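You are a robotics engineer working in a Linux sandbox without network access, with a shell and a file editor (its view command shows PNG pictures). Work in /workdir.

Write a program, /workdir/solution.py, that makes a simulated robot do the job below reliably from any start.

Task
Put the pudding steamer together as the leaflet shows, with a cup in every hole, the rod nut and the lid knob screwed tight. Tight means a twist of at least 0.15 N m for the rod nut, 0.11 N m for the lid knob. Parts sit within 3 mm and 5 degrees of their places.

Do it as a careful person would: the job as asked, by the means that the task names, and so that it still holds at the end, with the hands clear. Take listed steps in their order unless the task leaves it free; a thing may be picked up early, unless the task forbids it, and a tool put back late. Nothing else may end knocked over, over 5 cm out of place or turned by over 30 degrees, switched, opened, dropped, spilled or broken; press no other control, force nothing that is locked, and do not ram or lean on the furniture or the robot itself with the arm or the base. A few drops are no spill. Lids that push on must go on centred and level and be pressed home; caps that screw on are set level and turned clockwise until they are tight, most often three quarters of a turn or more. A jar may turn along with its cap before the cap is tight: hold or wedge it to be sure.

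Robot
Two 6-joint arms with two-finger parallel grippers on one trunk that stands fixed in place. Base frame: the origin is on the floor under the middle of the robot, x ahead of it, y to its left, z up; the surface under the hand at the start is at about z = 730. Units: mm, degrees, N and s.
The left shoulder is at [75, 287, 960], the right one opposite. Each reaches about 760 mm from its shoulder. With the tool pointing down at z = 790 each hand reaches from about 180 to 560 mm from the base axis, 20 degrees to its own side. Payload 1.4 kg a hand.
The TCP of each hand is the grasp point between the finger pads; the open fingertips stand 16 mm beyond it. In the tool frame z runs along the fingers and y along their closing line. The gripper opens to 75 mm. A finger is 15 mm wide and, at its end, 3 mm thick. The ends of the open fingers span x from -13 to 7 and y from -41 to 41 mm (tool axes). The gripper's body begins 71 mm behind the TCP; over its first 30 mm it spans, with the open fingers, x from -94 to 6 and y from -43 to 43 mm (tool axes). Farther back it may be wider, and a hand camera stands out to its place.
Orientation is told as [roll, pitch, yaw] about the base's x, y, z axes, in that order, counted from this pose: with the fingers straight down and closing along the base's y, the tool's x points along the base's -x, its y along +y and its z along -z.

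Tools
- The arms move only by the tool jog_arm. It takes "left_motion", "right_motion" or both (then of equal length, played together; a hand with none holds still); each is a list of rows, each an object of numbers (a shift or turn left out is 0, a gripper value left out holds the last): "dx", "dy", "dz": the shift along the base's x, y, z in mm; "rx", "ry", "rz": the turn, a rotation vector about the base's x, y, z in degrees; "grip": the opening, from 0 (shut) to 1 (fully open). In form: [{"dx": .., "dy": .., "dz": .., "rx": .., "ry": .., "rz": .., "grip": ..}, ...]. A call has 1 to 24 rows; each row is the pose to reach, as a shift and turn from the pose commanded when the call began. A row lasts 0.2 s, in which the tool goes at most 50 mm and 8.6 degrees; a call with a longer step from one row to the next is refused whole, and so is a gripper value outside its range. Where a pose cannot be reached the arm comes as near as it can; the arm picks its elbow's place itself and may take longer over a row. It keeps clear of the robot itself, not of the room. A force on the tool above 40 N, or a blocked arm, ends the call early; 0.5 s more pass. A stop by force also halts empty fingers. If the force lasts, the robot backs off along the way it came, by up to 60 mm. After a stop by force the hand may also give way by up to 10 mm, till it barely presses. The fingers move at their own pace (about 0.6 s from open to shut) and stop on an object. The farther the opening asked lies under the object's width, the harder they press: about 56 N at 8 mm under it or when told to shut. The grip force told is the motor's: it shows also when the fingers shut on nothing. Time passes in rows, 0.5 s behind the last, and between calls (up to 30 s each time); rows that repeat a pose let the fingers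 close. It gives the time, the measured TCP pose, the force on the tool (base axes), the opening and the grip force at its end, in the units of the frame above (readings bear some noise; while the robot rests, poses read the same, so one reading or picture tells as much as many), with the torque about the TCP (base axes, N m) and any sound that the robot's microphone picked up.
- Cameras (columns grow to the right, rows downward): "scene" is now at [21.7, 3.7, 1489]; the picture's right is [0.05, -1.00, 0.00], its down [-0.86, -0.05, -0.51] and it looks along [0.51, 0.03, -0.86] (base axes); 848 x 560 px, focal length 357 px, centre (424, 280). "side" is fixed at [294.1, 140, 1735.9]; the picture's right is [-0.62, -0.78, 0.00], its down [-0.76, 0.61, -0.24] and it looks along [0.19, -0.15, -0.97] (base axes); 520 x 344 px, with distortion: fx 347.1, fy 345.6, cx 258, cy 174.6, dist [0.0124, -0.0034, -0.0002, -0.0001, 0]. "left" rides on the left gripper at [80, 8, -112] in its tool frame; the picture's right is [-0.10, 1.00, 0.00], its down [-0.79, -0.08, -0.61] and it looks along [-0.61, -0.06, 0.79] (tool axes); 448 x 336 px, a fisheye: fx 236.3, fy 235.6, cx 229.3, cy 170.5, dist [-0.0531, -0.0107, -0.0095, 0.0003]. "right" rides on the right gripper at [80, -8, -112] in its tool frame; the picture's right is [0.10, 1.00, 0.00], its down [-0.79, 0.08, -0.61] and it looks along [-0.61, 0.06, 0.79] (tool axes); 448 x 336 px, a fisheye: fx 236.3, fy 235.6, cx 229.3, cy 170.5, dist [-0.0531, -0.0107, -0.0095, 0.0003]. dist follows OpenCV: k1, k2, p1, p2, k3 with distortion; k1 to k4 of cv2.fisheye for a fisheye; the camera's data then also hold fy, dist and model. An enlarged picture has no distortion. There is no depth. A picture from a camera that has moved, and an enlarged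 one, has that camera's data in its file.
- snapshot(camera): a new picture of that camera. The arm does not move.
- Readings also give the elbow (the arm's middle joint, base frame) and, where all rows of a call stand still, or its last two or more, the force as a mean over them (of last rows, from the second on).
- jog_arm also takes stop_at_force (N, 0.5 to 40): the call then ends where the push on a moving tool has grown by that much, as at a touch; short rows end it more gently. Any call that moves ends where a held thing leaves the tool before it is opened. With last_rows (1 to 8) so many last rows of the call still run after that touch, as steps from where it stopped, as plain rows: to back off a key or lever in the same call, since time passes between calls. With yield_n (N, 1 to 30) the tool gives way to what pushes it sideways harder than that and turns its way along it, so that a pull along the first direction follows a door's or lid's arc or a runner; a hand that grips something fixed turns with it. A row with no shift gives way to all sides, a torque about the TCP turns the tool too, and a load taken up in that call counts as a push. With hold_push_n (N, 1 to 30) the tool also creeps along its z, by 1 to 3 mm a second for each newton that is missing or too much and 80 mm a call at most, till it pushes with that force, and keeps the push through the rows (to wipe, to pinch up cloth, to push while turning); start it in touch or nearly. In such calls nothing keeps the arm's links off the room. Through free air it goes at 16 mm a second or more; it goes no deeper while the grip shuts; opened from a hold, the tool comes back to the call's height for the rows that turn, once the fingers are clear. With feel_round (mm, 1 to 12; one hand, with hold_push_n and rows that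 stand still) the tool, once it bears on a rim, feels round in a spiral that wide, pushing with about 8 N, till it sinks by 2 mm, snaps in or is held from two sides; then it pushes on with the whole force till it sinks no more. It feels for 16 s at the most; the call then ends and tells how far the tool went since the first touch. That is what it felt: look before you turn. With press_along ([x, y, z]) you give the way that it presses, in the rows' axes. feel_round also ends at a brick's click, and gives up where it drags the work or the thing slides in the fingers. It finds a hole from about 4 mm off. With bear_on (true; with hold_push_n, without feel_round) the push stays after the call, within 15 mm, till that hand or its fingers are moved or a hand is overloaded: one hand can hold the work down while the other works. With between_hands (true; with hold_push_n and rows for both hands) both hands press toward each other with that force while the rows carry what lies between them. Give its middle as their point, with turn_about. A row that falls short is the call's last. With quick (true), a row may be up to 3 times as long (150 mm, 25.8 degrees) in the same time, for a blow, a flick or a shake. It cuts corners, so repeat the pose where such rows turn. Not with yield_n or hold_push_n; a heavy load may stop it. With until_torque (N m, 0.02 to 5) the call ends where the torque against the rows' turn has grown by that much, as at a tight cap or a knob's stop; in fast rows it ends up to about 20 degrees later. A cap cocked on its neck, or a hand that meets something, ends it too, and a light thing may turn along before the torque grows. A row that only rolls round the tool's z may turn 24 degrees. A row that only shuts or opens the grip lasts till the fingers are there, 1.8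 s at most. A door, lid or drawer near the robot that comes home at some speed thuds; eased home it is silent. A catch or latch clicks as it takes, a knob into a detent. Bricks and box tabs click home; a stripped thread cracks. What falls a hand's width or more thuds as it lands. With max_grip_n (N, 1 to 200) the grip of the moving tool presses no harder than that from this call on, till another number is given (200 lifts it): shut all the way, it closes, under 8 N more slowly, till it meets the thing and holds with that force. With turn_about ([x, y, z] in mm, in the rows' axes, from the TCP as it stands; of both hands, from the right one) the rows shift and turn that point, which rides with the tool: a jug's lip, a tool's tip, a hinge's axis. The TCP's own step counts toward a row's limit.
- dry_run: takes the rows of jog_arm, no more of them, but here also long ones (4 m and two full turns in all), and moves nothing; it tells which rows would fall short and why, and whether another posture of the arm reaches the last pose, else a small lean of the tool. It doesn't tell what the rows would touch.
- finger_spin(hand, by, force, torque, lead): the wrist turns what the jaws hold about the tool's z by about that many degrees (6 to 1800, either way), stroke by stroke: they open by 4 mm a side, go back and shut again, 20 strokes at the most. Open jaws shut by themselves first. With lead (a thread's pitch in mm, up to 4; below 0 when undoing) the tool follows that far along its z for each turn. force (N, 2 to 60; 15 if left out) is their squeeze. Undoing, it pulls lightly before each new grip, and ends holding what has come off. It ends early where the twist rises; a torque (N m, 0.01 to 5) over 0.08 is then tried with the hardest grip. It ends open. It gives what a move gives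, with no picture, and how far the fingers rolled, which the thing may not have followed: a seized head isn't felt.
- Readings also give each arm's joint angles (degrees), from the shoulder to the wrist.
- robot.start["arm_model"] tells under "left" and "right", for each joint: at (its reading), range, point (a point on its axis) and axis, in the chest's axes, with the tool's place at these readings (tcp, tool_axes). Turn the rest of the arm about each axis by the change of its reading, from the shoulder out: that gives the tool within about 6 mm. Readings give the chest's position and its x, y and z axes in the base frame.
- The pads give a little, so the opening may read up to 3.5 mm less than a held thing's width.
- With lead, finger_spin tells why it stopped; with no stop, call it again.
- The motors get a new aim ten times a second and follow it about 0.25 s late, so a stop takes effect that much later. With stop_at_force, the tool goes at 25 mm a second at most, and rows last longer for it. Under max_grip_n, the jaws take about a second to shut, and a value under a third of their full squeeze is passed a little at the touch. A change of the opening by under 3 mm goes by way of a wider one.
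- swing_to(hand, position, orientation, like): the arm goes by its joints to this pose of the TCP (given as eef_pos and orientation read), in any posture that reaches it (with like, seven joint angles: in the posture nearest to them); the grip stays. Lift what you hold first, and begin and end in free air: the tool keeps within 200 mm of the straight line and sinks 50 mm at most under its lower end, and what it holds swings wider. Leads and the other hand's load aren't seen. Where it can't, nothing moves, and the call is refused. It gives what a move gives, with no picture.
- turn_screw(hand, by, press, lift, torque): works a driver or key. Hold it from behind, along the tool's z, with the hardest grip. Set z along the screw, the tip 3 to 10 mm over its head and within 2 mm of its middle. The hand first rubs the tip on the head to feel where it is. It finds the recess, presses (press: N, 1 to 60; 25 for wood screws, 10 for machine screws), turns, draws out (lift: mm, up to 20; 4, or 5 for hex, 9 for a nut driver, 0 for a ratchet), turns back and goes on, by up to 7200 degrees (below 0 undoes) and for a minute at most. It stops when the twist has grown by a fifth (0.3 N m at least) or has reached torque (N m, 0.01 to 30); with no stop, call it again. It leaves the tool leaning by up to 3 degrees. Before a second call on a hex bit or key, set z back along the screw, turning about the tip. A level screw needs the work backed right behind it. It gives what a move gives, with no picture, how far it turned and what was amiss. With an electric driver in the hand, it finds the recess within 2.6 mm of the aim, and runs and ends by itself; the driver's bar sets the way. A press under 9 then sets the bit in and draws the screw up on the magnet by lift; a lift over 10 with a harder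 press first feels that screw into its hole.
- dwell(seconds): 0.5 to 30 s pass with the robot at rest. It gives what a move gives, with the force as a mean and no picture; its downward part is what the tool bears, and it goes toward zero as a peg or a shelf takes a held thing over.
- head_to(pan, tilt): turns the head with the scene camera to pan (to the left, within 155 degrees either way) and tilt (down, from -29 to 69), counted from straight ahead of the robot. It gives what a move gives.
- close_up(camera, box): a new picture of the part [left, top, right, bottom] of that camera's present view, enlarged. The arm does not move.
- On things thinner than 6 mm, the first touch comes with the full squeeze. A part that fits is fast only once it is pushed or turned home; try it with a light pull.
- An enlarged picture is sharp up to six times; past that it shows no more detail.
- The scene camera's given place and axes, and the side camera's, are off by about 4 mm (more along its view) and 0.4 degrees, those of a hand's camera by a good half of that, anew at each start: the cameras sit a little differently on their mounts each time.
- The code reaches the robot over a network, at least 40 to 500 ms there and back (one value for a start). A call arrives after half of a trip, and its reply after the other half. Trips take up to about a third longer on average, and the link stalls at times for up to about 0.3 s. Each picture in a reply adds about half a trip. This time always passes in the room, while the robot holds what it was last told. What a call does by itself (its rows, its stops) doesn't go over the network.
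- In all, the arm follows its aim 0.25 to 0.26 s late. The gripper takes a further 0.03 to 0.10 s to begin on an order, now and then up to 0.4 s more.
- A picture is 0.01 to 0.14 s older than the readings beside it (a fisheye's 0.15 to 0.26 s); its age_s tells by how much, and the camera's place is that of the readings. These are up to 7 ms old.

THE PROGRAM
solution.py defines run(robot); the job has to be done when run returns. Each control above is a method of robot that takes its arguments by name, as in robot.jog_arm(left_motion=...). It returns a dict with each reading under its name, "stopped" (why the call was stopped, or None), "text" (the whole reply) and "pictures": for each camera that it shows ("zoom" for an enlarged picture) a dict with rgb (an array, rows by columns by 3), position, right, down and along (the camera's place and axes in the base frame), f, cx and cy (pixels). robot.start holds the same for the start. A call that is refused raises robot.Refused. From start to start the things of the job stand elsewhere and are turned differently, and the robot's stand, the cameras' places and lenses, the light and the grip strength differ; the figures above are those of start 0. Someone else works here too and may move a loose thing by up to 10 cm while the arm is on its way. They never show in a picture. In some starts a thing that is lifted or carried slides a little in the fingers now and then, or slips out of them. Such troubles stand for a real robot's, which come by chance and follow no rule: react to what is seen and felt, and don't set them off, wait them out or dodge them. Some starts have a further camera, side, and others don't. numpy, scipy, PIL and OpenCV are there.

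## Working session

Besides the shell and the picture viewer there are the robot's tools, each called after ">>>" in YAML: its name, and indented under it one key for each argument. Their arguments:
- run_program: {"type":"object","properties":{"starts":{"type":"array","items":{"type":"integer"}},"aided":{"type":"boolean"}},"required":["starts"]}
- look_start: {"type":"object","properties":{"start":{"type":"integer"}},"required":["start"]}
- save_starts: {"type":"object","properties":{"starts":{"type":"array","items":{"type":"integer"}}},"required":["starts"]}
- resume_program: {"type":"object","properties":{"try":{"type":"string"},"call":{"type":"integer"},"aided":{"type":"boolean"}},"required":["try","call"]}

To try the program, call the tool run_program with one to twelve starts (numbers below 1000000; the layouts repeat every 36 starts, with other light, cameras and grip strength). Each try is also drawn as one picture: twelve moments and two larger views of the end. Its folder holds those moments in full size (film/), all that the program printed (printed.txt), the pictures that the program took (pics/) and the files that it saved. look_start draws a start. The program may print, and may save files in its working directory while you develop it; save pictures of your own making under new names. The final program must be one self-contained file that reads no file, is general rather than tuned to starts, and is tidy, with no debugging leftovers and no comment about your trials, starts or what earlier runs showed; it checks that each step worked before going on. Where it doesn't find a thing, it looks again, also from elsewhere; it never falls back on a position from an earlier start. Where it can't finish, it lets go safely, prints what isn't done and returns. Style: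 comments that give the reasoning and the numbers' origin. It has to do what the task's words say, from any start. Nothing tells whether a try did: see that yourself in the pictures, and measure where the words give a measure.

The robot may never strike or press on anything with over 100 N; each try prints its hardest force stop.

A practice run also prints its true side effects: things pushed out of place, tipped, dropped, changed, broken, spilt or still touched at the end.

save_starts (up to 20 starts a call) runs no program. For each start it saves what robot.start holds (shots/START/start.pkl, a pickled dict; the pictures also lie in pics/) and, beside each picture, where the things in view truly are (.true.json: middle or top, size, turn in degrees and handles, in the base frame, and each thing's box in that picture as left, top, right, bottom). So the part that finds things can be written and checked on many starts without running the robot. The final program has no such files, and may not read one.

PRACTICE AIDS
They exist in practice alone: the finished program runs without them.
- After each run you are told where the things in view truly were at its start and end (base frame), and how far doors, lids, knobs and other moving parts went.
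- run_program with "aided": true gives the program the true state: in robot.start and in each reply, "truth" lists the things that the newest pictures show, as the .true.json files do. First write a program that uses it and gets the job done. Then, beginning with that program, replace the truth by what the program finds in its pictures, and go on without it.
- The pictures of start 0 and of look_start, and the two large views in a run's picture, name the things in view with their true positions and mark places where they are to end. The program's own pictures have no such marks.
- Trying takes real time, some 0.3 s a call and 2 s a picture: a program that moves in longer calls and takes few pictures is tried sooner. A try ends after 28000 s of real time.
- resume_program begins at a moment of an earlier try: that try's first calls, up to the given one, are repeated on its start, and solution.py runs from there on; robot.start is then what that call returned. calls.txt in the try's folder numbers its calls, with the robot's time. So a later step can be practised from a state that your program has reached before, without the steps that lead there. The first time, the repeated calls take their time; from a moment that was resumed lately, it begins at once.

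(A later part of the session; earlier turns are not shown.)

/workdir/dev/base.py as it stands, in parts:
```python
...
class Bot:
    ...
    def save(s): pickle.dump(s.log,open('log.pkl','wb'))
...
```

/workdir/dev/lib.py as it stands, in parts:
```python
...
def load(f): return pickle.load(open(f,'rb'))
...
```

>>> run_program:
  starts: [3,15,16,11]
  aided: true

```text
start 3: the program ran to its end; ended at 824 s after 592 calls; force stops 0; side effects: none; picture: runs/030_start3/film.png
truly, at the start (base frame, mm): steamer pan middle [490.0, -70.0, 765.0], turned -90.0 degrees; footed tier middle [298.0, -94.0, 788.0], turned 26.0 degrees; spacer tube middle [229.0, 94.0, 750.0], turned 30.0 degrees; flat tier middle [531.0, -287.0, 750.0], turned -120.0 degrees; pudding cup middle [219.0, 228.0, 751.0], turned 142.0 degrees; pudding cup middle [285.0, 164.0, 758.0], turned -13.0 degrees; pudding cup middle [282.0, 51.0, 758.0], turned 90.0 degrees; pudding cup middle [363.0, 213.0, 758.0], turned 90.0 degrees; pudding cup middle [363.0, 132.0, 758.0], turned 90.0 degrees; pudding cup middle [363.0, 51.0, 758.0], turned 90.0 degrees; domed lid middle [495.0, 152.0, 791.0], turned 90.0 degrees; rod nut middle [222.0, -222.0, 739.0], turned -48.0 degrees; lid knob middle [382.0, -329.0, 756.0], turned -135.0 degrees; steamer board middle [415.0, -70.0, 741.0], turned -90.0 degrees; folded maroon t-shirt middle [435.0, -523.0, 761.0], turned -89.0 degrees; folded grey t-shirt middle [443.0, -518.0, 740.0], turned -91.0 degrees
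truly, at the end (base frame, mm): steamer pan middle [490.0, -70.0, 765.0], turned -90.0 degrees; footed tier middle [490.0, -71.0, 791.0], turned 14.0 degrees; spacer tube middle [490.0, -71.0, 790.0], turned -23.0 degrees; flat tier middle [490.0, -72.0, 819.0], turned -106.0 degrees; pudding cup middle [219.0, 228.0, 751.0], turned 142.0 degrees; pudding cup middle [480.0, -31.0, 809.0], turned -44.0 degrees; pudding cup middle [530.0, -83.0, 766.0], turned 46.0 degrees; pudding cup middle [481.0, -32.0, 766.0], turned 53.0 degrees; pudding cup middle [461.0, -99.0, 809.0], turned 63.0 degrees; pudding cup middle [460.0, -99.0, 766.0], turned 66.0 degrees; domed lid middle [495.0, 152.0, 791.0], turned 90.0 degrees; rod nut middle [222.0, -222.0, 739.0], turned -48.0 degrees; lid knob middle [382.0, -329.0, 756.0], turned -135.0 degrees; green t-shirt middle [385.0, 394.0, 760.0], its own corners (two of the hem, then the upper outer ends) [[406.0, 439.0, 736.0], [371.0, 388.0, 761.0], [475.0, 482.0, 736.0], [302.0, 425.0, 735.0]], the middle of its top edge [481.0, 313.0, 737.0], 20% lying open; folded maroon t-shirt middle [435.0, -523.0, 761.0], turned -89.0 degrees; folded grey t-shirt middle [443.0, -518.0, 740.0], turned -91.0 degrees
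Setback: the fingers came to rest 10 mm from their place on the cup.
Setback: the fingers came to rest 9 mm from their place on the cup.
Setback: the fingers came to rest 9 mm from their place on the cup.
Setback: the fingers came to rest 9 mm from their place on the cup.
Setback: the fingers came to rest 9 mm from their place on the cup.
Setback: the fingers came to rest 9 mm from their place on the cup.
Setback: the fingers came to rest 9 mm from their place on the cup.
Setback: the fingers came to rest 8 mm from their place on the cup.
Setback: the fingers came to rest 9 mm from their place on the cup.
Setback: the fingers came to rest 9 mm from their place on the cup.
Setback: the fingers came to rest 9 mm from their place on the cup.
Setback: the fingers came to rest 10 mm from their place on the cup.
Not done: cup, nut, lid, knob.

start 15: the program ran to its end; ended at 406 s after 259 calls; force stops 0; side effects: none; picture: runs/030_start15/film.png
truly, at the start (base frame, mm): steamer pan middle [577.0, -65.0, 765.0], turned -89.0 degrees; footed tier middle [410.0, -57.0, 788.0], turned -89.0 degrees; spacer tube middle [463.0, -230.0, 762.0], turned 35.0 degrees; flat tier middle [580.0, -287.0, 750.0], turned -89.0 degrees; pudding cup middle [365.0, 215.0, 758.0], turned 91.0 degrees; pudding cup middle [366.0, 134.0, 758.0], turned 91.0 degrees; pudding cup middle [367.0, 53.0, 758.0], turned 91.0 degrees; pudding cup middle [446.0, 216.0, 758.0], turned 91.0 degrees; pudding cup middle [447.0, 135.0, 758.0], turned 91.0 degrees; pudding cup middle [448.0, 54.0, 758.0], turned 91.0 degrees; domed lid middle [579.0, 157.0, 791.0], turned 91.0 degrees; rod nut middle [404.0, -334.0, 751.0], turned -121.0 degrees; lid knob middle [320.0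, -212.0, 745.0], turned -115.0 degrees; green t-shirt middle [436.0, 390.0, 760.0], its own corners (two of the hem, then the upper outer ends) [[457.0, 435.0, 736.0], [423.0, 383.0, 761.0], [525.0, 479.0, 736.0], [353.0, 420.0, 735.0]], the middle of its top edge [533.0, 310.0, 737.0], 20% lying open; steamer board middle [502.0, -66.0, 741.0], turned -89.0 degrees; wash tray middle [562.0, 390.0, 755.0], turned -90.0 degrees
truly, at the end (base frame, mm): steamer pan middle [515.0, -65.0, 765.0], turned -89.0 degrees; footed tier middle [515.0, -65.0, 791.0], turned -99.0 degrees; spacer tube middle [463.0, -230.0, 762.0], turned 35.0 degrees; flat tier middle [580.0, -287.0, 750.0], turned -89.0 degrees; pudding cup middle [502.0, -27.0, 766.0], turned 56.0 degrees; pudding cup middle [366.0, 134.0, 758.0], turned 91.0 degrees; pudding cup middle [557.0, -72.0, 766.0], turned 65.0 degrees; pudding cup middle [446.0, 216.0, 758.0], turned 91.0 degrees; pudding cup middle [447.0, 135.0, 758.0], turned 91.0 degrees; pudding cup middle [490.0, -98.0, 766.0], turned 73.0 degrees; domed lid middle [579.0, 157.0, 791.0], turned 91.0 degrees; rod nut middle [404.0, -334.0, 751.0], turned -121.0 degrees; lid knob middle [320.0, -212.0, 745.0], turned -115.0 degrees; green t-shirt middle [436.0, 390.0, 760.0], its own corners (two of the hem, then the upper outer ends) [[457.0, 435.0, 736.0], [423.0, 383.0, 761.0], [525.0, 479.0, 736.0], [353.0, 420.0, 735.0]], the middle of its top edge [533.0, 310.0, 737.0], 20% lying open; folded maroon t-shirt middle [485.0, -523.0, 761.0], turned -89.0 degrees; folded grey t-shirt middle [493.0, -518.0, 740.0], turned -91.0 degrees
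Setback: no arm can bring the tube to its seat.
Setback: no arm can bring the tube to its seat.
Setback: no arm can bring the tube to its seat.
Setback: no arm can bring the tube to its seat.
Setback: no arm can bring the tube to its seat.
Setback: no arm can bring the tube to its seat.
Setback: no arm can bring the tube to its seat.
Setback: no arm can bring the tube to its seat.
Setback: no arm can bring the tube to its seat.
Setback: no arm can bring the tube to its seat.
Setback: no arm can bring the tube to its seat.
Setback: no arm can bring the tube to its seat.
Not done: tube, flat tier, cup, cup, cup, nut, lid, knob.

start 16: the program ran to its end; ended at 1450 s after 899 calls; force stops 0; side effects: none; picture: runs/030_start16/film.png
truly, at the start (base frame, mm): steamer pan middle [659.0, -45.0, 765.0], turned 86.0 degrees; footed tier middle [473.0, -60.0, 788.0], turned -90.0 degrees; spacer tube middle [370.0, -257.0, 750.0], turned 163.0 degrees; flat tier middle [637.0, -252.0, 750.0], turned -91.0 degrees; pudding cup middle [377.0, 204.0, 751.0], turned -60.0 degrees; pudding cup middle [432.0, 132.0, 758.0], turned 90.0 degrees; pudding cup middle [368.0, 56.0, 751.0], turned 77.0 degrees; pudding cup middle [513.0, 213.0, 758.0], turned 90.0 degrees; pudding cup middle [513.0, 132.0, 758.0], turned 90.0 degrees; pudding cup middle [513.0, 51.0, 758.0], turned 90.0 degrees; domed lid middle [655.0, 160.0, 791.0], turned 92.0 degrees; rod nut middle [377.0, -112.0, 739.0], turned 165.0 degrees; lid knob middle [523.0, -304.0, 756.0], turned -14.0 degrees; green t-shirt middle [536.0, 390.0, 760.0], its own corners (two of the hem, then the upper outer ends) [[557.0, 435.0, 736.0], [523.0, 383.0, 761.0], [625.0, 479.0, 736.0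], [453.0, 420.0, 735.0]], the middle of its top edge [633.0, 310.0, 737.0], 20% lying open; steamer board middle [565.0, -70.0, 741.0], turned -90.0 degrees; wash tray middle [662.0, 390.0, 755.0], turned -90.0 degrees
truly, at the end (base frame, mm): steamer pan middle [501.0, -105.0, 765.0], turned 83.0 degrees; footed tier middle [500.0, -104.0, 791.0], turned -160.0 degrees; spacer tube middle [500.0, -104.0, 790.0], turned 117.0 degrees; flat tier middle [500.0, -105.0, 818.0], turned -160.0 degrees; pudding cup middle [515.0, -143.0, 766.0], turned -149.0 degrees; pudding cup middle [526.0, -73.0, 766.0], turned 7.0 degrees; pudding cup middle [461.0, -98.0, 809.0], turned -59.0 degrees; pudding cup middle [515.0, -143.0, 809.0], turned 6.0 degrees; pudding cup middle [526.0, -73.0, 809.0], turned 3.0 degrees; pudding cup middle [460.0, -97.0, 766.0], turned 6.0 degrees; domed lid middle [502.0, -106.0, 825.0], turned 59.0 degrees; rod nut middle [500.0, -104.0, 836.0], turned 146.0 degrees; lid knob middle [502.0, -106.0, 882.0], turned -35.0 degrees; green t-shirt middle [536.0, 390.0, 760.0], its own corners (two of the hem, then the upper outer ends) [[557.0, 435.0, 736.0], [523.0, 383.0, 761.0], [625.0, 479.0, 736.0], [453.0, 420.0, 735.0]], the middle of its top edge [633.0, 310.0, 737.0], 20% lying open; folded maroon t-shirt middle [585.0, -523.0, 761.0], turned -89.0 degrees; folded grey t-shirt middle [593.0, -518.0, 740.0], turned -91.0 degrees
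Setback: the fingers came to rest 6 mm from their place on the footed tier.
Setback: the fingers came to rest 3 mm from their place on the nut.
Setback: the fingers came to rest 3 mm from their place on the nut.
Setback: the fingers came to rest 4 mm from their place on the nut.
Setback: the left hand's camera does not show what was expected.
Setback: the knob is not where it was expected: 38% of its edges are seen.
Setback: the right arm cannot reach [ 492. -122.  940.].
Setback: the right arm cannot reach [ 492. -122.  940.].
Setback: the right arm cannot reach [ 492. -122.  940.].
Setback: the right arm cannot reach [ 492. -122.  940.].
Setback: the right arm cannot reach [ 492. -122.  940.].
Setback: the right arm cannot reach [ 492. -122.  940.].
Setback: the right arm cannot reach [ 492. -122.  940.].
Setback: the right arm cannot reach [ 492. -122.  940.].
Setback: the right arm cannot reach [ 492. -122.  940.].
Setback: the right arm cannot reach [ 492. -122.  940.].
Not done: knob.

start 11: the program ran to its end; ended at 826 s after 566 calls; force stops 0; side effects: none; picture: runs/030_start11/film.png
truly, at the start (base frame, mm): steamer pan middle [680.0, -17.0, 765.0], turned -91.0 degrees; footed tier middle [513.0, -4.0, 788.0], turned -91.0 degrees; spacer tube middle [504.0, -120.0, 762.0], turned 40.0 degrees; flat tier middle [676.0, -239.0, 750.0], turned -91.0 degrees; pudding cup middle [476.0, 269.0, 758.0], turned 89.0 degrees; pudding cup middle [475.0, 188.0, 758.0], turned 89.0 degrees; pudding cup middle [483.0, 112.0, 758.0], turned 146.0 degrees; pudding cup middle [557.0, 268.0, 758.0], turned 89.0 degrees; pudding cup middle [556.0, 187.0, 758.0], turned 89.0 degrees; pudding cup middle [555.0, 106.0, 758.0], turned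 89.0 degrees; domed lid middle [688.0, 205.0, 791.0], turned 89.0 degrees; rod nut middle [445.0, -116.0, 751.0], turned 146.0 degrees; lid knob middle [438.0, -258.0, 756.0], turned -14.0 degrees; green t-shirt middle [586.0, 440.0, 760.0], its own corners (two of the hem, then the upper outer ends) [[607.0, 485.0, 736.0], [573.0, 433.0, 761.0], [675.0, 529.0, 736.0], [503.0, 470.0, 735.0]], the middle of its top edge [683.0, 360.0, 737.0], 20% lying open; steamer board middle [605.0, -16.0, 741.0], turned -91.0 degrees; folded maroon t-shirt middle [635.0, -473.0, 761.0], turned -89.0 degrees
truly, at the end (base frame, mm): steamer pan middle [518.0, -40.0, 765.0], turned -93.0 degrees; footed tier middle [518.0, -40.0, 791.0], turned -100.0 degrees; spacer tube middle [518.0, -40.0, 790.0], turned 48.0 degrees; flat tier middle [517.0, -40.0, 819.0], turned -101.0 degrees; pudding cup middle [505.0, -1.0, 766.0], turned 64.0 degrees; pudding cup middle [560.0, -47.0, 766.0], turned 77.0 degrees; pudding cup middle [492.0, -71.0, 766.0], turned 133.0 degrees; pudding cup middle [475.0, 212.0, 758.0], turned 66.0 degrees; pudding cup middle [575.0, 270.0, 758.0], turned 89.0 degrees; pudding cup middle [555.0, 106.0, 758.0], turned 89.0 degrees; domed lid middle [688.0, 205.0, 791.0], turned 89.0 degrees; rod nut middle [445.0, -116.0, 751.0], turned 146.0 degrees; lid knob middle [438.0, -258.0, 756.0], turned -14.0 degrees; green t-shirt middle [586.0, 440.0, 760.0], its own corners (two of the hem, then the upper outer ends) [[607.0, 485.0, 736.0], [573.0, 433.0, 761.0], [675.0, 529.0, 736.0], [503.0, 470.0, 735.0]], the middle of its top edge [683.0, 360.0, 737.0], 20% lying open; steamer board middle [605.0, -16.0, 741.0], turned -91.0 degrees; wash tray middle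 [712.0, 440.0, 755.0], turned -90.0 degrees
Setback: the cup cannot be brought to its seat as it is held.
Setback: the cup cannot be brought to its seat as it is held.
Setback: the cup cannot be brought to its seat as it is held.
Setback: the cup cannot be brought to its seat as it is held.
Setback: the cup cannot be brought to its seat as it is held.
Setback: the cup cannot be brought to its seat as it is held.
Setback: the cup cannot be brought to its seat as it is held.
Setback: the cup cannot be brought to its seat as it is held.
Setback: the cup cannot be brought to its seat as it is held.
Setback: the cup cannot be brought to its seat as it is held.
Setback: the cup cannot be brought to its seat as it is held.
Setback: the cup cannot be brought to its seat as it is held.
The left hand is not clear: the left arm stopped: stopped in row 8 (left hand): the held thing left the tool; the commanded pose is now the measured one.
Not done: cup, cup, cup, nut, lid, knob.
```

```bash
cd /workdir/runs; for s in 3 15 16 11; do echo "--- $s"; grep -E 'ROUND|round:' 030_start$s/log.txt | cut -c1-330; done
```

```text
--- 3
  27 ROUND gone nut[222.6 -219.8 738.9]l0 e[0.6 2.2 -0.1]t0; knob[382.2 -327.0 755.6]l0 e[0.2 2.0 -0.4]t0; tube[230.5 96.7 750.0]l0 e[1.5 2.7 0.0]t0; cup[220.9 230.7 751.4]l69 e[1.9 2.7 0.4]t70; cup[364.8 215.4 757.6]l0 e[1.8 2.4 -0.4]t0
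  30   round: nut[269.7 21.1 750.9]l0 e[47.7 243.1 11.9]t0; cup[364.4 214.9 757.6]l0 e[1.4 1.9 -0.4]t0; tube[147.5 -172.6 733.9]l101 e[-81.5 -266.6 -16.1]t0; cup[300.0 271.8 757.6]l99 e[-63.0 58.8 -0.4]t0
  32   round: knob[343.9 -444.0 745.5]l64 e[-38.1 -115.0 -10.5]t0
  32 ROUND found nut[269.7 21.1 750.9]l0 e[47.7 243.1 11.9]t0; cup[364.4 214.9 757.6]l0 e[1.4 1.9 -0.4]t0; tube[147.5 -172.6 733.9]l101 e[-81.5 -266.6 -16.1]t0; cup[300.0 271.8 757.6]l99 e[-63.0 58.8 -0.4]t0; knob[343.9 -444.0 745.5]l64 e[-38.1 -115.0 -10.5]t0 missing [] 60.10
--- 15
  25 ROUND gone nut[405.1 -340.1 750.9]l0 e[1.1 -6.1 -0.1]t0; knob[320.4 -217.7 744.9]l69 e[0.4 -5.7 -0.1]t69; tube[559.1 215.9 762.0]l0 e[96.1 445.9 0.0]t0; cup[448.2 49.1 757.6]l0 e[0.2 -4.9 -0.4]t0; cup[447.1 130.1 757.6]l0 e[0.1 -4.9 -0.4]t0
  28   round: nut[457.7 105.6 750.9]l0 e[53.7 439.6 -0.1]t0; cup[573.4 58.5 757.6]l0 e[125.4 4.5 -0.4]t0; cup[531.8 109.5 757.6]l0 e[84.8 -25.5 -0.4]t0
  30   round: tube[246.5 -15.3 746.7]l61 e[-216.5 214.7 -15.3]t0
  32   round: 
  34   round: knob[319.0 -210.2 747.0]l49 e[-1.0 1.8 2.0]t69
  34 ROUND found nut[457.7 105.6 750.9]l0 e[53.7 439.6 -0.1]t0; cup[573.4 58.5 757.6]l0 e[125.4 4.5 -0.4]t0; cup[531.8 109.5 757.6]l0 e[84.8 -25.5 -0.4]t0; tube[246.5 -15.3 746.7]l61 e[-216.5 214.7 -15.3]t0; knob[319.0 -210.2 747.0]l49 e[-1.0 1.8 2.0]t69 missing [] 102.54
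--- 16
  25 ROUND gone nut[376.3 -121.8 738.9]l0 e[-0.7 -9.8 -0.1]t0; knob[522.2 -315.2 755.6]l0 e[-0.8 -11.2 -0.4]t0; tube[369.0 -267.3 750.0]l0 e[-1.0 -10.3 0.0]t0; cup[376.4 193.9 750.9]l23 e[-0.6 -10.1 -0.1]t24; cup[367.8 46.5 751.7]l70 e[-0.2 -9.5 0.7]t70
  28   round: nut[519.9 173.0 750.9]l0 e[142.9 285.0 11.9]t0; cup[625.8 82.9 757.6]l0 e[112.8 31.9 -0.4]t0; cup[329.4 -25.9 755.2]l89 e[-38.6 -81.9 4.2]t70
  30   round: knob[791.9 47.5 745.2]l73 e[268.9 351.5 -10.8]t0
  32   round: 
  34   round: 
  37   round: tube[366.7 -267.7 750.0]l0 e[-3.3 -10.7 0.0]t0
  37 ROUND found nut[519.9 173.0 750.9]l0 e[142.9 285.0 11.9]t0; cup[625.8 82.9 757.6]l0 e[112.8 31.9 -0.4]t0; cup[329.4 -25.9 755.2]l89 e[-38.6 -81.9 4.2]t70; knob[791.9 47.5 745.2]l73 e[268.9 351.5 -10.8]t0; tube[366.7 -267.7 750.0]l0 e[-3.3 -10.7 0.0]t0 missing [] 108.30
--- 11
  25 ROUND gone nut[447.7 -115.9 750.9]l0 e[2.7 0.1 -0.1]t0; knob[441.8 -258.1 755.6]l0 e[3.8 -0.1 -0.4]t0; tube[506.5 -119.5 762.0]l0 e[2.5 0.5 0.0]t0; cup[557.7 269.2 757.9]l1 e[0.7 1.2 -0.1]t0; cup[556.9 188.2 757.6]l0 e[0.9 1.2 -0.4]t0
  28   round: nut[489.8 163.9 750.9]l0 e[44.8 279.9 -0.1]t0; cup[672.8 134.2 757.6]l0 e[117.8 28.2 -0.4]t0; tube[646.2 146.0 762.0]l0 e[142.2 266.0 0.0]t0; cup[558.1 267.5 757.6]l0 e[1.1 -0.5 -0.4]t0
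  30   round: 
  32   round: 
  34   round: 
  37   round: knob[441.4 -257.7 755.6]l0 e[3.4 0.3 -0.4]t0
  37 ROUND found nut[489.8 163.9 750.9]l0 e[44.8 279.9 -0.1]t0; cup[672.8 134.2 757.6]l0 e[117.8 28.2 -0.4]t0; tube[646.2 146.0 762.0]l0 e[142.2 266.0 0.0]t0; cup[558.1 267.5 757.6]l0 e[1.1 -0.5 -0.4]t0; knob[441.4 -257.7 755.6]l0 e[3.4 0.3 -0.4]t0 missing [] 96.63
```

```bash
cd /workdir/runs; grep -E '=====|TROUBLE|!!' 030_start3/log.txt | cut -c1-150 | head -16; n=$(grep -m1 TROUBLE 030_start3/log.txt | awk '{print $1}'); awk -v a=$((n-19)) -v b=$n '$1>=a && $1<=b' 030_start3/log.txt | cut -c1-220
```

```text
   0 ===== take_stock clock 0 real 0
  32 ===== seat 0 footed tier clock 85 real 121
  65 ===== seat 1 cup clock 136 real 167
  92 ===== seat 2 cup clock 175 real 215
 119 ===== seat 3 cup clock 217 real 257
 145 ===== seat 4 tube clock 257 real 298
 175 ===== seat 5 flat tier clock 297 real 334
 202 ===== seat 6 cup clock 330 real 367
 231 ===== seat 7 cup clock 371 real 409
 256 ===== seat 8 cup clock 402 real 446
 276   !! TROUBLE in pick the fingers came to rest 10 mm from their place on the cup
 276 ===== take_stock clock 435 real 493
 286 ===== seat 8 cup clock 440 real 505
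 304   !! TROUBLE in pick the fingers came to rest 9 mm from their place on the cup
 304 ===== take_stock clock 469 real 536
 314 ===== seat 8 cup clock 474 real 548
 257   travel= r-0/39 [270.0 -470.0 990.0] miss [-0.8 0.1 0.1 -0.5 0.1 0.3]
 258   travel= l-25/28 [215.2 230.3 816.5] miss [-0.7 -0.1 0.5 -0.0 0.0 0.3]
 260   * 0260_078_locate cam [0.2 -0.3 -0.0 -0.2 -0.1 -0.1] boar:29:0.97 cup:230:0.90 cup:18:0.50
 260   look_at= cup[221.5 230.6 751.4]l69 e[2.5 2.6 0.4]t70
 262   land= approach miss [-0.5 -1.1 -0.5 -0.1 -0.3 0.1] F [0.5 0.6 0.0] Tz 0.00 w 66.40
 263   slide= approach [215.8 230.2 763.1] miss [-0.2 -2.0 8.0 -0.1 0.0 0.2] F [1.5 -2.5 9.2] Tz -0.25 w 66.00
 265   * 0265_079_locate cam [0.2 -0.8 0.9 0.1 0.0 -0.0] boar:22:0.95 cup:224:0.93
 265   look_at= cup[222.0 231.0 751.4]l69 e[3.0 3.0 0.4]t70
 266   slide= approach [216.2 230.6 804.5] miss [0.3 -0.4 -0.1 -0.3 0.1 0.1] F [0.6 -0.1 -0.9] Tz 0.01 w 66.40
 267   land= approach miss [-0.1 0.6 -0.1 -0.2 -0.1 0.1] F [-0.2 0.3 0.7] Tz 0.00 w 66.40
 268   slide= approach [216.2 230.6 763.1] miss [-2.6 -0.8 9.9 -0.1 0.6 0.3] F [0.3 -0.7 9.1] Tz -0.17 w 66.20
 270   * 0270_080_locate cam [0.2 -0.2 0.3 0.0 -0.0 -0.0] boar:22:0.91 cup:220:0.91
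 270   look_at= cup[222.2 230.9 751.4]l69 e[3.2 2.9 0.4]t70
 271   slide= approach [216.4 230.5 804.5] miss [-0.1 -0.7 -0.9 -0.4 -0.1 0.2] F [0.8 0.8 -0.6] Tz 0.00 w 66.40
 272   land= approach miss [0.6 -0.1 -1.3 -0.1 -0.2 0.2] F [0.8 -0.2 0.1] Tz 0.01 w 66.40
 273   slide= approach [216.4 230.5 763.1] miss [0.1 -0.4 9.6 0.0 0.0 0.3] F [0.0 -2.5 11.7] Tz -0.22 w 66.00
 275   * 0275_081_locate cam [0.2 -0.1 0.3 0.0 0.0 -0.0] boar:22:0.91 cup:220:0.94
 275   look_at= cup[222.3 230.9 751.4]l69 e[3.3 2.9 0.4]t70
 276   slide= approach [216.6 230.5 804.5] miss [0.3 -0.6 -0.1 -0.2 0.1 0.1] F [0.1 -0.6 -0.8] Tz 0.00 w 66.40
 276   !! TROUBLE in pick the fingers came to rest 10 mm from their place on the cup
 276 ===== take_stock clock 435 real 493
```

```bash
cd /workdir/runs/030_start3; rm -f /tmp/m.png; ls film | head -20; cd /workdir/dev; python - <<'EOF'
from lib import *
import glob
d='/workdir/runs/030_start3/'
a=load(d+'0265_079_locate.pkl')
ims=[p['rgb'] for p in a['pics']]
f=sorted(glob.glob(d+'film/*'))
print(Image.open(f[5]).size)
ims=[cv2.resize(i,(int(i.shape[1]*500/i.shape[0]),500)) for i in ims]
Image.fromarray(np.hstack(ims)).save('/tmp/m.png')
for p in a['parts']:
    if p[0] in('cup','board'): print(p[0],p[2][:3,3],p[2][:3,2])
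EOF
```

```text
00_0s.png
01_50s.png
02_103s.png
03_153s.png
04_217s.png
05_309s.png
06_382s.png
07_500s.png
08_609s.png
09_684s.png
10_721s.png
11_824s.png
(640, 400)
board [414.48 -67.57 742.  ] [-0.  0.  1.]
cup [236.87 232.27 744.81] [-0.93 -0.07  0.35]
cup [530.53 -80.71 750.3 ] [0. 0. 1.]
cup [482.08 -28.79 750.3 ] [0. 0. 1.]
cup [461.34 -96.71 750.3 ] [0. 0. 1.]
cup [481.7  -28.88 792.5 ] [0. 0. 1.]
cup [461.61 -97.   792.5 ] [0. 0. 1.]
```

View /tmp/m.png

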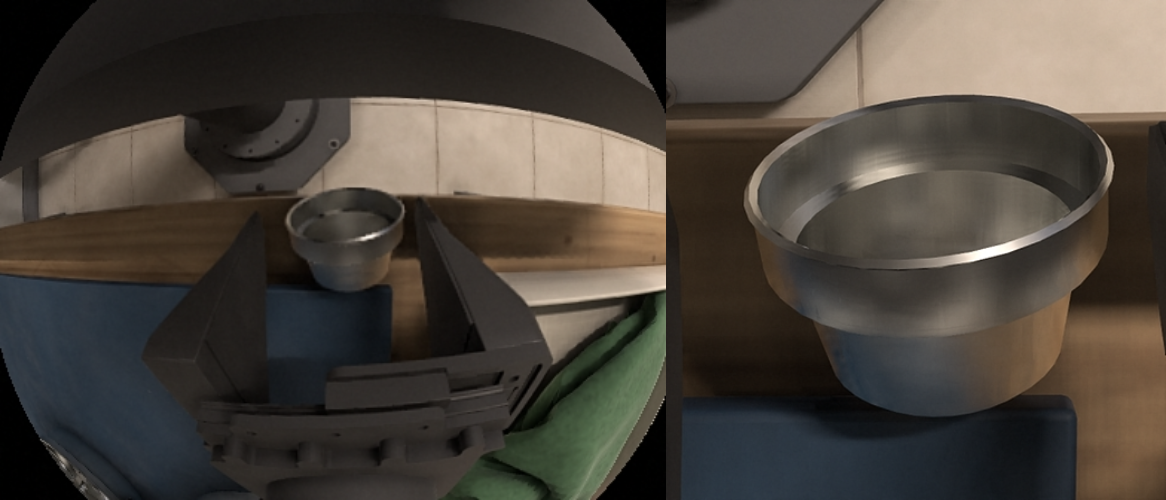

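```bash
cd /workdir/runs; grep -E '=====|TROUBLE|!!' 030_start16/log.txt | cut -c1-130 | head -46; n=$(grep -m1 TROUBLE 030_start16/log.txt | awk '{print $1}'); awk -v a=$((n-17)) -v b=$n '$1>=a && $1<=b' 030_start16/log.txt | grep -E 'slide|travel|pick|pull|centre' | cut -c1-200
```

```text
   0 ===== take_stock clock 0 real 0
  37 ===== seat 0 footed tier clock 121 real 167
  70 ===== seat 1 cup clock 170 real 218
 114 ===== seat 2 cup clock 239 real 291
 132   !! TROUBLE in centre_tiers the fingers came to rest 6 mm from their place on the footed tier
 132 ===== take_stock clock 263 real 310
 140 ===== seat 2 cup clock 270 real 319
 166 ===== seat 3 cup clock 310 real 356
 194 ===== seat 4 tube clock 354 real 400
 224 ===== seat 5 flat tier clock 397 real 454
 253 ===== seat 6 cup clock 436 real 499
 280 ===== seat 7 cup clock 478 real 543
 314 ===== seat 8 cup clock 523 real 597
 334 ===== seat 8 cup clock 555 real 632
 363 ===== seat 9 nut clock 599 real 686
 415 ===== seat 9 nut clock 674 real 817
 437   !! TROUBLE in screw the fingers came to rest 3 mm from their place on the nut
 437 ===== take_stock clock 705 real 860
 445 ===== seat 9 nut clock 712 real 878
 619 ===== seat 10 lid clock 1085 real 1540
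 639   !! TROUBLE in centre_tiers the fingers came to rest 3 mm from their place on the nut
 639 ===== take_stock clock 1112 real 1559
 647 ===== seat 10 lid clock 1119 real 1567
 702   !! TROUBLE in centre_tiers the fingers came to rest 4 mm from their place on the nut
 702 ===== take_stock clock 1194 real 1634
 710 ===== seat 10 lid clock 1201 real 1644
 754   !! TROUBLE in put the left hand's camera does not show what was expected
 754 ===== take_stock clock 1270 real 1711
 770 ===== seat 10 lid clock 1296 real 1735
 808 ===== seat 11 knob clock 1354 real 1784
 845 ===== seat 11 knob clock 1410 real 1833
 848   !! TROUBLE in look_at the knob is not where it was expected: 38% of its edges are seen
 848 ===== take_stock clock 1415 real 1837
 854 ===== seat 11 knob clock 1420 real 1843
 854   !! TROUBLE in travel the right arm cannot reach [ 492. -122.  940.]
 854 ===== take_stock clock 1420 real 1843
 859 ===== seat 11 knob clock 1420 real 1850
 859   !! TROUBLE in travel the right arm cannot reach [ 492. -122.  940.]
 859 ===== take_stock clock 1420 real 1850
 864 ===== seat 11 knob clock 1420 real 1858
 864   !! TROUBLE in travel the right arm cannot reach [ 492. -122.  940.]
 864 ===== take_stock clock 1420 real 1858
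 869 ===== seat 11 knob clock 1420 real 1866
 869   !! TROUBLE in travel the right arm cannot reach [ 492. -122.  940.]
 869 ===== take_stock clock 1420 real 1866
 874 ===== seat 11 knob clock 1420 real 1873
 115   travel= r10/0 [497.6 -111.6 874.9] miss [0.2 0.5 2.0 0.1 -0.2 0.2]
 119   slide= approach [496.7 -111.8 829.8] miss [1.8 1.5 6.1 0.2 -0.6 0.1] F [1.6 1.8 1.1] Tz -0.04 w 24.20
 122   slide= approach [497.1 -111.9 863.2] miss [-0.7 -0.2 0.1 -0.0 0.3 0.1] F [0.3 -0.3 -0.7] Tz 0.00 w 24.20
 124   slide= approach [497.1 -111.9 829.8] miss [1.8 0.2 7.5 0.2 -0.5 -0.0] F [3.1 1.3 2.1] Tz -0.04 w 24.20
 127   slide= approach [498.1 -111.8 863.5] miss [0.5 -0.5 0.1 -0.1 0.5 -0.1] F [2.5 0.9 0.4] Tz -0.02 w 24.20
 129   slide= approach [498.1 -111.8 830.1] miss [0.4 0.8 4.4 0.2 -0.4 0.1] F [-3.9 -1.7 -1.0] Tz 0.00 w 24.20
 132   slide= approach [497.4 -111.0 863.2] miss [2.3 0.7 3.8 0.3 -0.1 0.1] F [1.1 0.8 1.5] Tz 0.03 w 24.20
 132   !! TROUBLE in centre_tiers the fingers came to rest 6 mm from their place on the footed tier
```

```bash
cd /workdir/runs; L=030_start16/log.txt; awk '$1>=100 && $1<=132' $L | grep -vE '^ *[0-9]+ +\* ' | cut -c1-190; echo; awk '$1>=415 && $1<=437' $L | grep -E 'slide|land|travel' | cut -c1-170
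```

```text
 100   travel= r20/0 [534.7 -118.6 850.3] miss [0.6 -0.1 1.8 0.2 -0.2 0.1]
 101   land= put miss [-1.4 0.3 -1.4 0.2 0.0 0.2] F [0.9 0.4 1.2] Tz 0.00 w 47.60
 104   land= put miss [-1.3 -0.1 -3.6 -0.2 0.4 0.2] F [1.1 -0.1 0.1] Tz -0.02 w 47.60
 106   pass_gate 20 2 False
 108     land= pass_gate miss [-1.1 0.3 -0.1 -0.0 0.4 -0.1] F [-0.5 0.4 -0.4] Tz -0.01 w 47.60
 109     slide= pass_gate [534.9 -119.1 803.6] miss [0.1 0.9 1.9 0.1 0.1 -0.1] F [-0.5 0.4 0.4] Tz 0.02 w 47.60
 109   pass_gate= [0.0 0.0 0.0]
 110   slide= lower [534.9 -119.1 791.6] miss [-0.1 0.4 2.3 0.1 0.2 -0.1] F [0.6 0.4 1.5] Tz 0.02 w 47.60
 111   grip= 58 F [-0.6 -0.7 0.4] Tz 0.01 w 58.20
 112   slide= let_go [534.8 -118.2 834.1] miss [-0.2 -0.4 -0.2 0.0 0.4 -0.0] F [-3.9 -2.4 -0.5] Tz 0.00 w 58.20
 114   look_at= cup[538.9 -116.1 766.2]l0 e[-1.1 -9.1 0.2]t0
 114 put= pan[500.5 -112.0 764.6]l0 e[-0.5 -9.0 -0.4]t0; cup[538.8 -116.6 766.0]l0 e[-1.2 -9.6 -0.0]t0
 114 ===== seat 2 cup clock 239 real 291
 114 centre_tiers 2.40 [2.5 -0.7 0.0 0.0 0.0 0.0]
 115   travel= r10/0 [497.6 -111.6 874.9] miss [0.2 0.5 2.0 0.1 -0.2 0.2]
 117   look_at= foot[497.2 -111.6 791.5]l0 e[-1.8 -9.6 0.5]t0 over seat [-2.7 0.7 0.4]
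 118   land= approach miss [0.3 0.4 1.1 -0.2 0.2 0.1] F [-0.1 0.3 -0.5] Tz -0.02 w 24.20
 119   slide= approach [496.7 -111.8 829.8] miss [1.8 1.5 6.1 0.2 -0.6 0.1] F [1.6 1.8 1.1] Tz -0.04 w 24.20
 121   look_at= foot[497.6 -111.6 791.5]l0 e[-1.4 -9.6 0.5]t0 over seat [-2.4 0.7 0.4]
 122   slide= approach [497.1 -111.9 863.2] miss [-0.7 -0.2 0.1 -0.0 0.3 0.1] F [0.3 -0.3 -0.7] Tz 0.00 w 24.20
 123   land= approach miss [-0.3 0.6 0.8 -0.0 0.1 -0.0] F [-1.8 -0.1 -0.6] Tz 0.01 w 24.20
 124   slide= approach [497.1 -111.9 829.8] miss [1.8 0.2 7.5 0.2 -0.5 -0.0] F [3.1 1.3 2.1] Tz -0.04 w 24.20
 126   look_at= foot[498.6 -111.6 791.7]l0 e[-0.4 -9.6 0.7]t0 over seat [-1.9 0.9 0.6]
 127   slide= approach [498.1 -111.8 863.5] miss [0.5 -0.5 0.1 -0.1 0.5 -0.1] F [2.5 0.9 0.4] Tz -0.02 w 24.20
 128   land= approach miss [-0.2 -0.9 -0.0 -0.1 0.4 -0.1] F [2.1 0.6 -0.2] Tz -0.03 w 24.20
 129   slide= approach [498.1 -111.8 830.1] miss [0.4 0.8 4.4 0.2 -0.4 0.1] F [-3.9 -1.7 -1.0] Tz 0.00 w 24.20
 131   look_at= foot[497.9 -110.8 791.4]l0 e[-1.1 -8.8 0.4]t0 over seat [-2.4 1.2 0.3]
 132   slide= approach [497.4 -111.0 863.2] miss [2.3 0.7 3.8 0.3 -0.1 0.1] F [1.1 0.8 1.5] Tz 0.03 w 24.20
 132   !! TROUBLE in centre_tiers the fingers came to rest 6 mm from their place on the footed tier
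 132 ===== take_stock clock 263 real 310

 416   travel= r15/70 [501.7 -113.2 888.8] miss [-1.5 1.8 3.1 0.5 -0.3 0.2]
 421   land= approach miss [-1.3 -0.2 -2.1 -0.1 0.7 0.1] F [-0.6 0.1 -0.3] Tz 0.02 w 40.70
 422   slide= approach [501.3 -114.5 855.1] miss [1.6 0.2 4.8 0.2 -0.4 0.1] F [-0.7 -0.5 -0.2] Tz -0.01 w 40.70
 425   slide= approach [501.1 -115.2 876.9] miss [-0.9 -0.4 -1.1 -0.1 0.4 0.3] F [1.0 -0.3 0.3] Tz -0.01 w 40.70
 428   land= approach miss [-0.9 0.3 -2.1 0.1 -0.1 0.0] F [-0.6 -0.4 0.0] Tz 0.03 w 40.70
 429   slide= approach [501.1 -115.2 855.2] miss [2.2 0.8 4.1 0.4 -0.9 0.0] F [-0.6 -0.3 0.4] Tz -0.02 w 40.70
 432   slide= approach [500.8 -115.2 877.0] miss [-0.7 -0.6 -4.6 -0.1 0.3 0.1] F [0.3 0.8 -0.3] Tz -0.01 w 40.70
 433   land= approach miss [-0.6 -0.3 -0.0 -0.1 -0.1 -0.1] F [-1.4 -0.7 -0.5] Tz 0.00 w 40.70
 434   slide= approach [500.8 -115.2 855.3] miss [-0.2 -0.1 3.3 0.1 -0.4 -0.1] F [0.2 -1.4 -0.1] Tz 0.01 w 40.70
 437   slide= approach [500.9 -115.3 876.9] miss [-0.7 0.0 -3.3 -0.2 0.3 0.2] F [5.1 1.2 0.7] Tz -0.03 w 40.70
```

```bash
cd /workdir/runs; L=030_start16/log.txt; awk '$1>=735 && $1<=756' $L | cut -c1-230; echo; awk '$1>=826 && $1<=854' $L | cut -c1-230
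```

```text
 735   travel= r-0/39 [270.0 -470.0 990.0] miss [4.6 2.5 10.7 -0.3 -1.9 -0.2]
 736   travel= l45/0 [648.8 150.5 874.1] miss [-0.6 -3.6 -2.1 -0.4 -0.0 -0.2]
 738   * 0738_170_locate cam [0.2 -0.4 0.1 0.1 -0.3 -0.0] boar:43:0.98 lid:192:0.82 lid[0.9 0.4 0.0 0.0 0.0 -0.0]
 738   look_at= lid[655.2 149.5 790.0]l0 e[0.2 -10.5 -1.0]t0
 741   land= approach miss [0.4 -0.3 0.5 0.1 0.2 0.2] F [-0.3 0.1 0.5] Tz 0.03 w 22.00
 742   slide= approach [649.7 150.9 844.6] miss [0.4 -1.7 1.0 0.0 0.1 0.1] F [-1.6 0.6 0.8] Tz -0.03 w 22.00
 744   * 0744_171_locate cam [0.1 0.3 -0.2 0.0 -0.1 0.0] boar:44:1.00 lid:211:0.80
 744   look_at= lid[655.4 148.9 790.0]l0 e[0.4 -11.1 -1.0]t0
 745   grip= 0 200 F [-1.5 0.3 0.9] Tz 0.01 w 4.40
 746   slide= pick [649.8 150.1 881.2] miss [-6.6 1.7 -12.1 0.4 2.2 -0.2] F [0.5 -0.3 -1.4] Tz 0.01 w 4.40
 748   * 0748_172_inspect_held lid:190:0.89 lid[-0.9 0.0 -0.2 0.0 0.1 -0.0]
 748 put lid [500.0 -116.7 776.0]
 750   travel= l45/0 [495.3 -112.4 985.4] miss [-4.0 0.5 -14.9 1.4 2.1 0.1]
 752   land= put miss [1.8 -1.3 2.7 -0.1 -0.2 0.3] F [0.6 -1.1 -0.5] Tz 0.02 w 4.40
 754   * 0754_173_inspect_held lid:196:0.81 lid[3.5 0.2 3.1 -0.1 0.0 0.1]
 754   * 0754_174_locate cam [-0.5 0.1 0.1 0.0 0.1 -0.0] boar:32:0.97
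 754   !! TROUBLE in put the left hand's camera does not show what was expected
 754 ===== take_stock clock 1270 real 1711
 756 travel= l45/-27 [400.2 470.0 1007.4] miss [-0.9 -5.8 6.4 -0.8 -0.6 0.2]
 756 survey

 827   * 0827_193_inspect_held knob:140:0.74
 827   * 0827_194_locate cam [-0.1 -0.1 -0.7 0.2 -0.1 0.1] boar:68:1.00 pan:14:1.00 lid:154:0.92 lid[-1.2 -0.5 0.0 0.0 0.0 -0.0]
 828   land= put miss [-0.2 -0.4 1.0 -0.0 -0.1 0.0] F [0.8 0.2 -0.3] Tz -0.03 w 30.60
 830   * 0830_195_inspect_held knob:140:0.71
 830   * 0830_196_locate cam [-0.0 -0.2 -0.4 0.1 -0.0 0.0] boar:61:0.98 pan:17:1.00 lid:119:0.95
 830   pass_gate 10.40 0.60 True
 832     land= pass_gate miss [0.1 -0.1 -0.5 -0.1 0.1 -0.0] F [0.6 -0.2 -0.2] Tz 0.00 w 30.60
 833     slide= pass_gate [493.4 -116.6 893.8] miss [-0.3 -0.5 6.2 0.2 -0.4 -0.0] F [0.8 0.3 2.9] Tz 0.01 w 30.60
 834     slide= pass_gate [493.4 -116.6 905.8] miss [-0.9 -0.9 0.5 0.0 -0.1 0.0] F [-0.3 -0.3 -1.8] Tz -0.02 w 30.60
 839     land= pass_gate miss [-0.2 0.2 -1.5 -0.2 -0.0 -0.2] F [0.9 0.1 0.2] Tz -0.02 w 30.60
 840     slide= pass_gate [498.9 -117.6 890.0] miss [-0.5 0.3 5.3 0.1 -0.4 0.1] F [-0.5 1.2 -0.4] Tz -0.02 w 30.60
 840   pass_gate= [0.2 0.7 0.0]
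 841   follow put press 3 miss [2.1 -0.6 -1.6 -0.5 -0.0 -0.0] F [-3.6 -1.5 1.3] Tz -0.01 w 30.60
 842   grip= 40 F [-1.0 0.0 -1.5] Tz 0.02 w 40.20
 843   slide= let_go [498.6 -115.6 935.2] miss [-0.3 -0.4 -0.1 -0.7 0.2 -0.1] F [-4.1 -2.7 -1.5] Tz 0.01 w 40.20
 845   * 0845_197_locate cam [-0.5 -0.7 -0.8 -0.0 -0.3 -0.1] boar:72:1.00 pan:57:0.47 lid:116:0.90 knob:192:0.78 lid[1.3 0.2 0.0 0.0 0.0 -0.1] knob[1.4 0.6 -1.3 -0.0 0.1 -0.0]
 845   look_at= knob[500.6 -115.9 881.3]l0 e[-1.4 -9.9 -0.7]t0
 845 put= pan[499.9 -116.0 764.6]l0 e[-1.1 -11.0 -0.4]t0; knob[500.5 -116.3 881.3]l0 e[-1.5 -10.3 -0.7]t0
 845 ===== seat 11 knob clock 1410 real 1833
 845 screw knob
 846   travel= r25/70 [500.6 -119.2 931.5] miss [0.6 1.4 4.6 0.4 -0.6 -0.2]
 848   * 0848_198_locate cam [-0.5 -0.2 0.0 0.2 -0.1 0.1] boar:57:0.96 pan:9:0.90 lid:94:0.88 knob:186:0.38 pan[-0.0 -1.4 0.0 0.0 0.0 0.0] foot[-0.0 -1.4 0.0 0.0 0.0 0.0] cup[-0.0 -1.4 0.0 0.0 0.0 0.0]
 848   !! TROUBLE in look_at the knob is not where it was expected: 38% of its edges are seen
 848 ===== take_stock clock 1415 real 1837
 849 travel= r-0/39 [270.0 -470.0 990.0] miss [-1.8 3.7 1.9 -0.5 -0.3 0.2]
 849 survey
 854   * 0854_199_head_picture cam [0.0 0.0 0.0 0.0 0.0 0.0] boar:128:1.00 boar[2.7 0.1 0.0 0.0 0.0 0.0]
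 854   * 0854_200_follow_stack cam [0.0 0.0 0.0 0.0 0.0 0.0] pan:102:0.52 lid:104:0.82 knob:98:0.87 pan[0.4 2.9 0.0 0.0 0.0 -1.3] foot[0.4 2.9 0.0 0.0 0.0 -1.3] cup[-0.5 2.8 0.0 0.0 0.0 -1.3]
 854   * 0854_201_follow_stack cam [0.0 0.0 0.0 0.0 0.0 0.0] pan:102:0.54 lid:105:0.91 knob:98:0.87 pan[0.3 2.4 0.0 0.0 0.0 -2.0] foot[0.3 2.5 0.0 0.0 0.0 -2.0] cup[-1.2 2.2 0.0 0.0 0.0 -2.0]
 854 survey= pan[500.2 -115.0 764.6]l0 e[-0.8 -10.0 -0.4]t0; foot[496.9 -115.2 791.4]l0 e[-3.1 -11.2 0.4]t0; cup[503.5 -155.6 766.0]l0 e[-11.5 -12.6 -0.0]t0; cup[528.6 -89.2 766.3]l0 e[2.6 -16.2 0.3]t0; cup[458.5 -100.7 766.3]l0 e
 854 ===== seat 11 knob clock 1420 real 1843
 854 screw knob
 854   !! TROUBLE in travel the right arm cannot reach [ 492. -122.  940.]
 854 ===== take_stock clock 1420 real 1843
 854 survey
```

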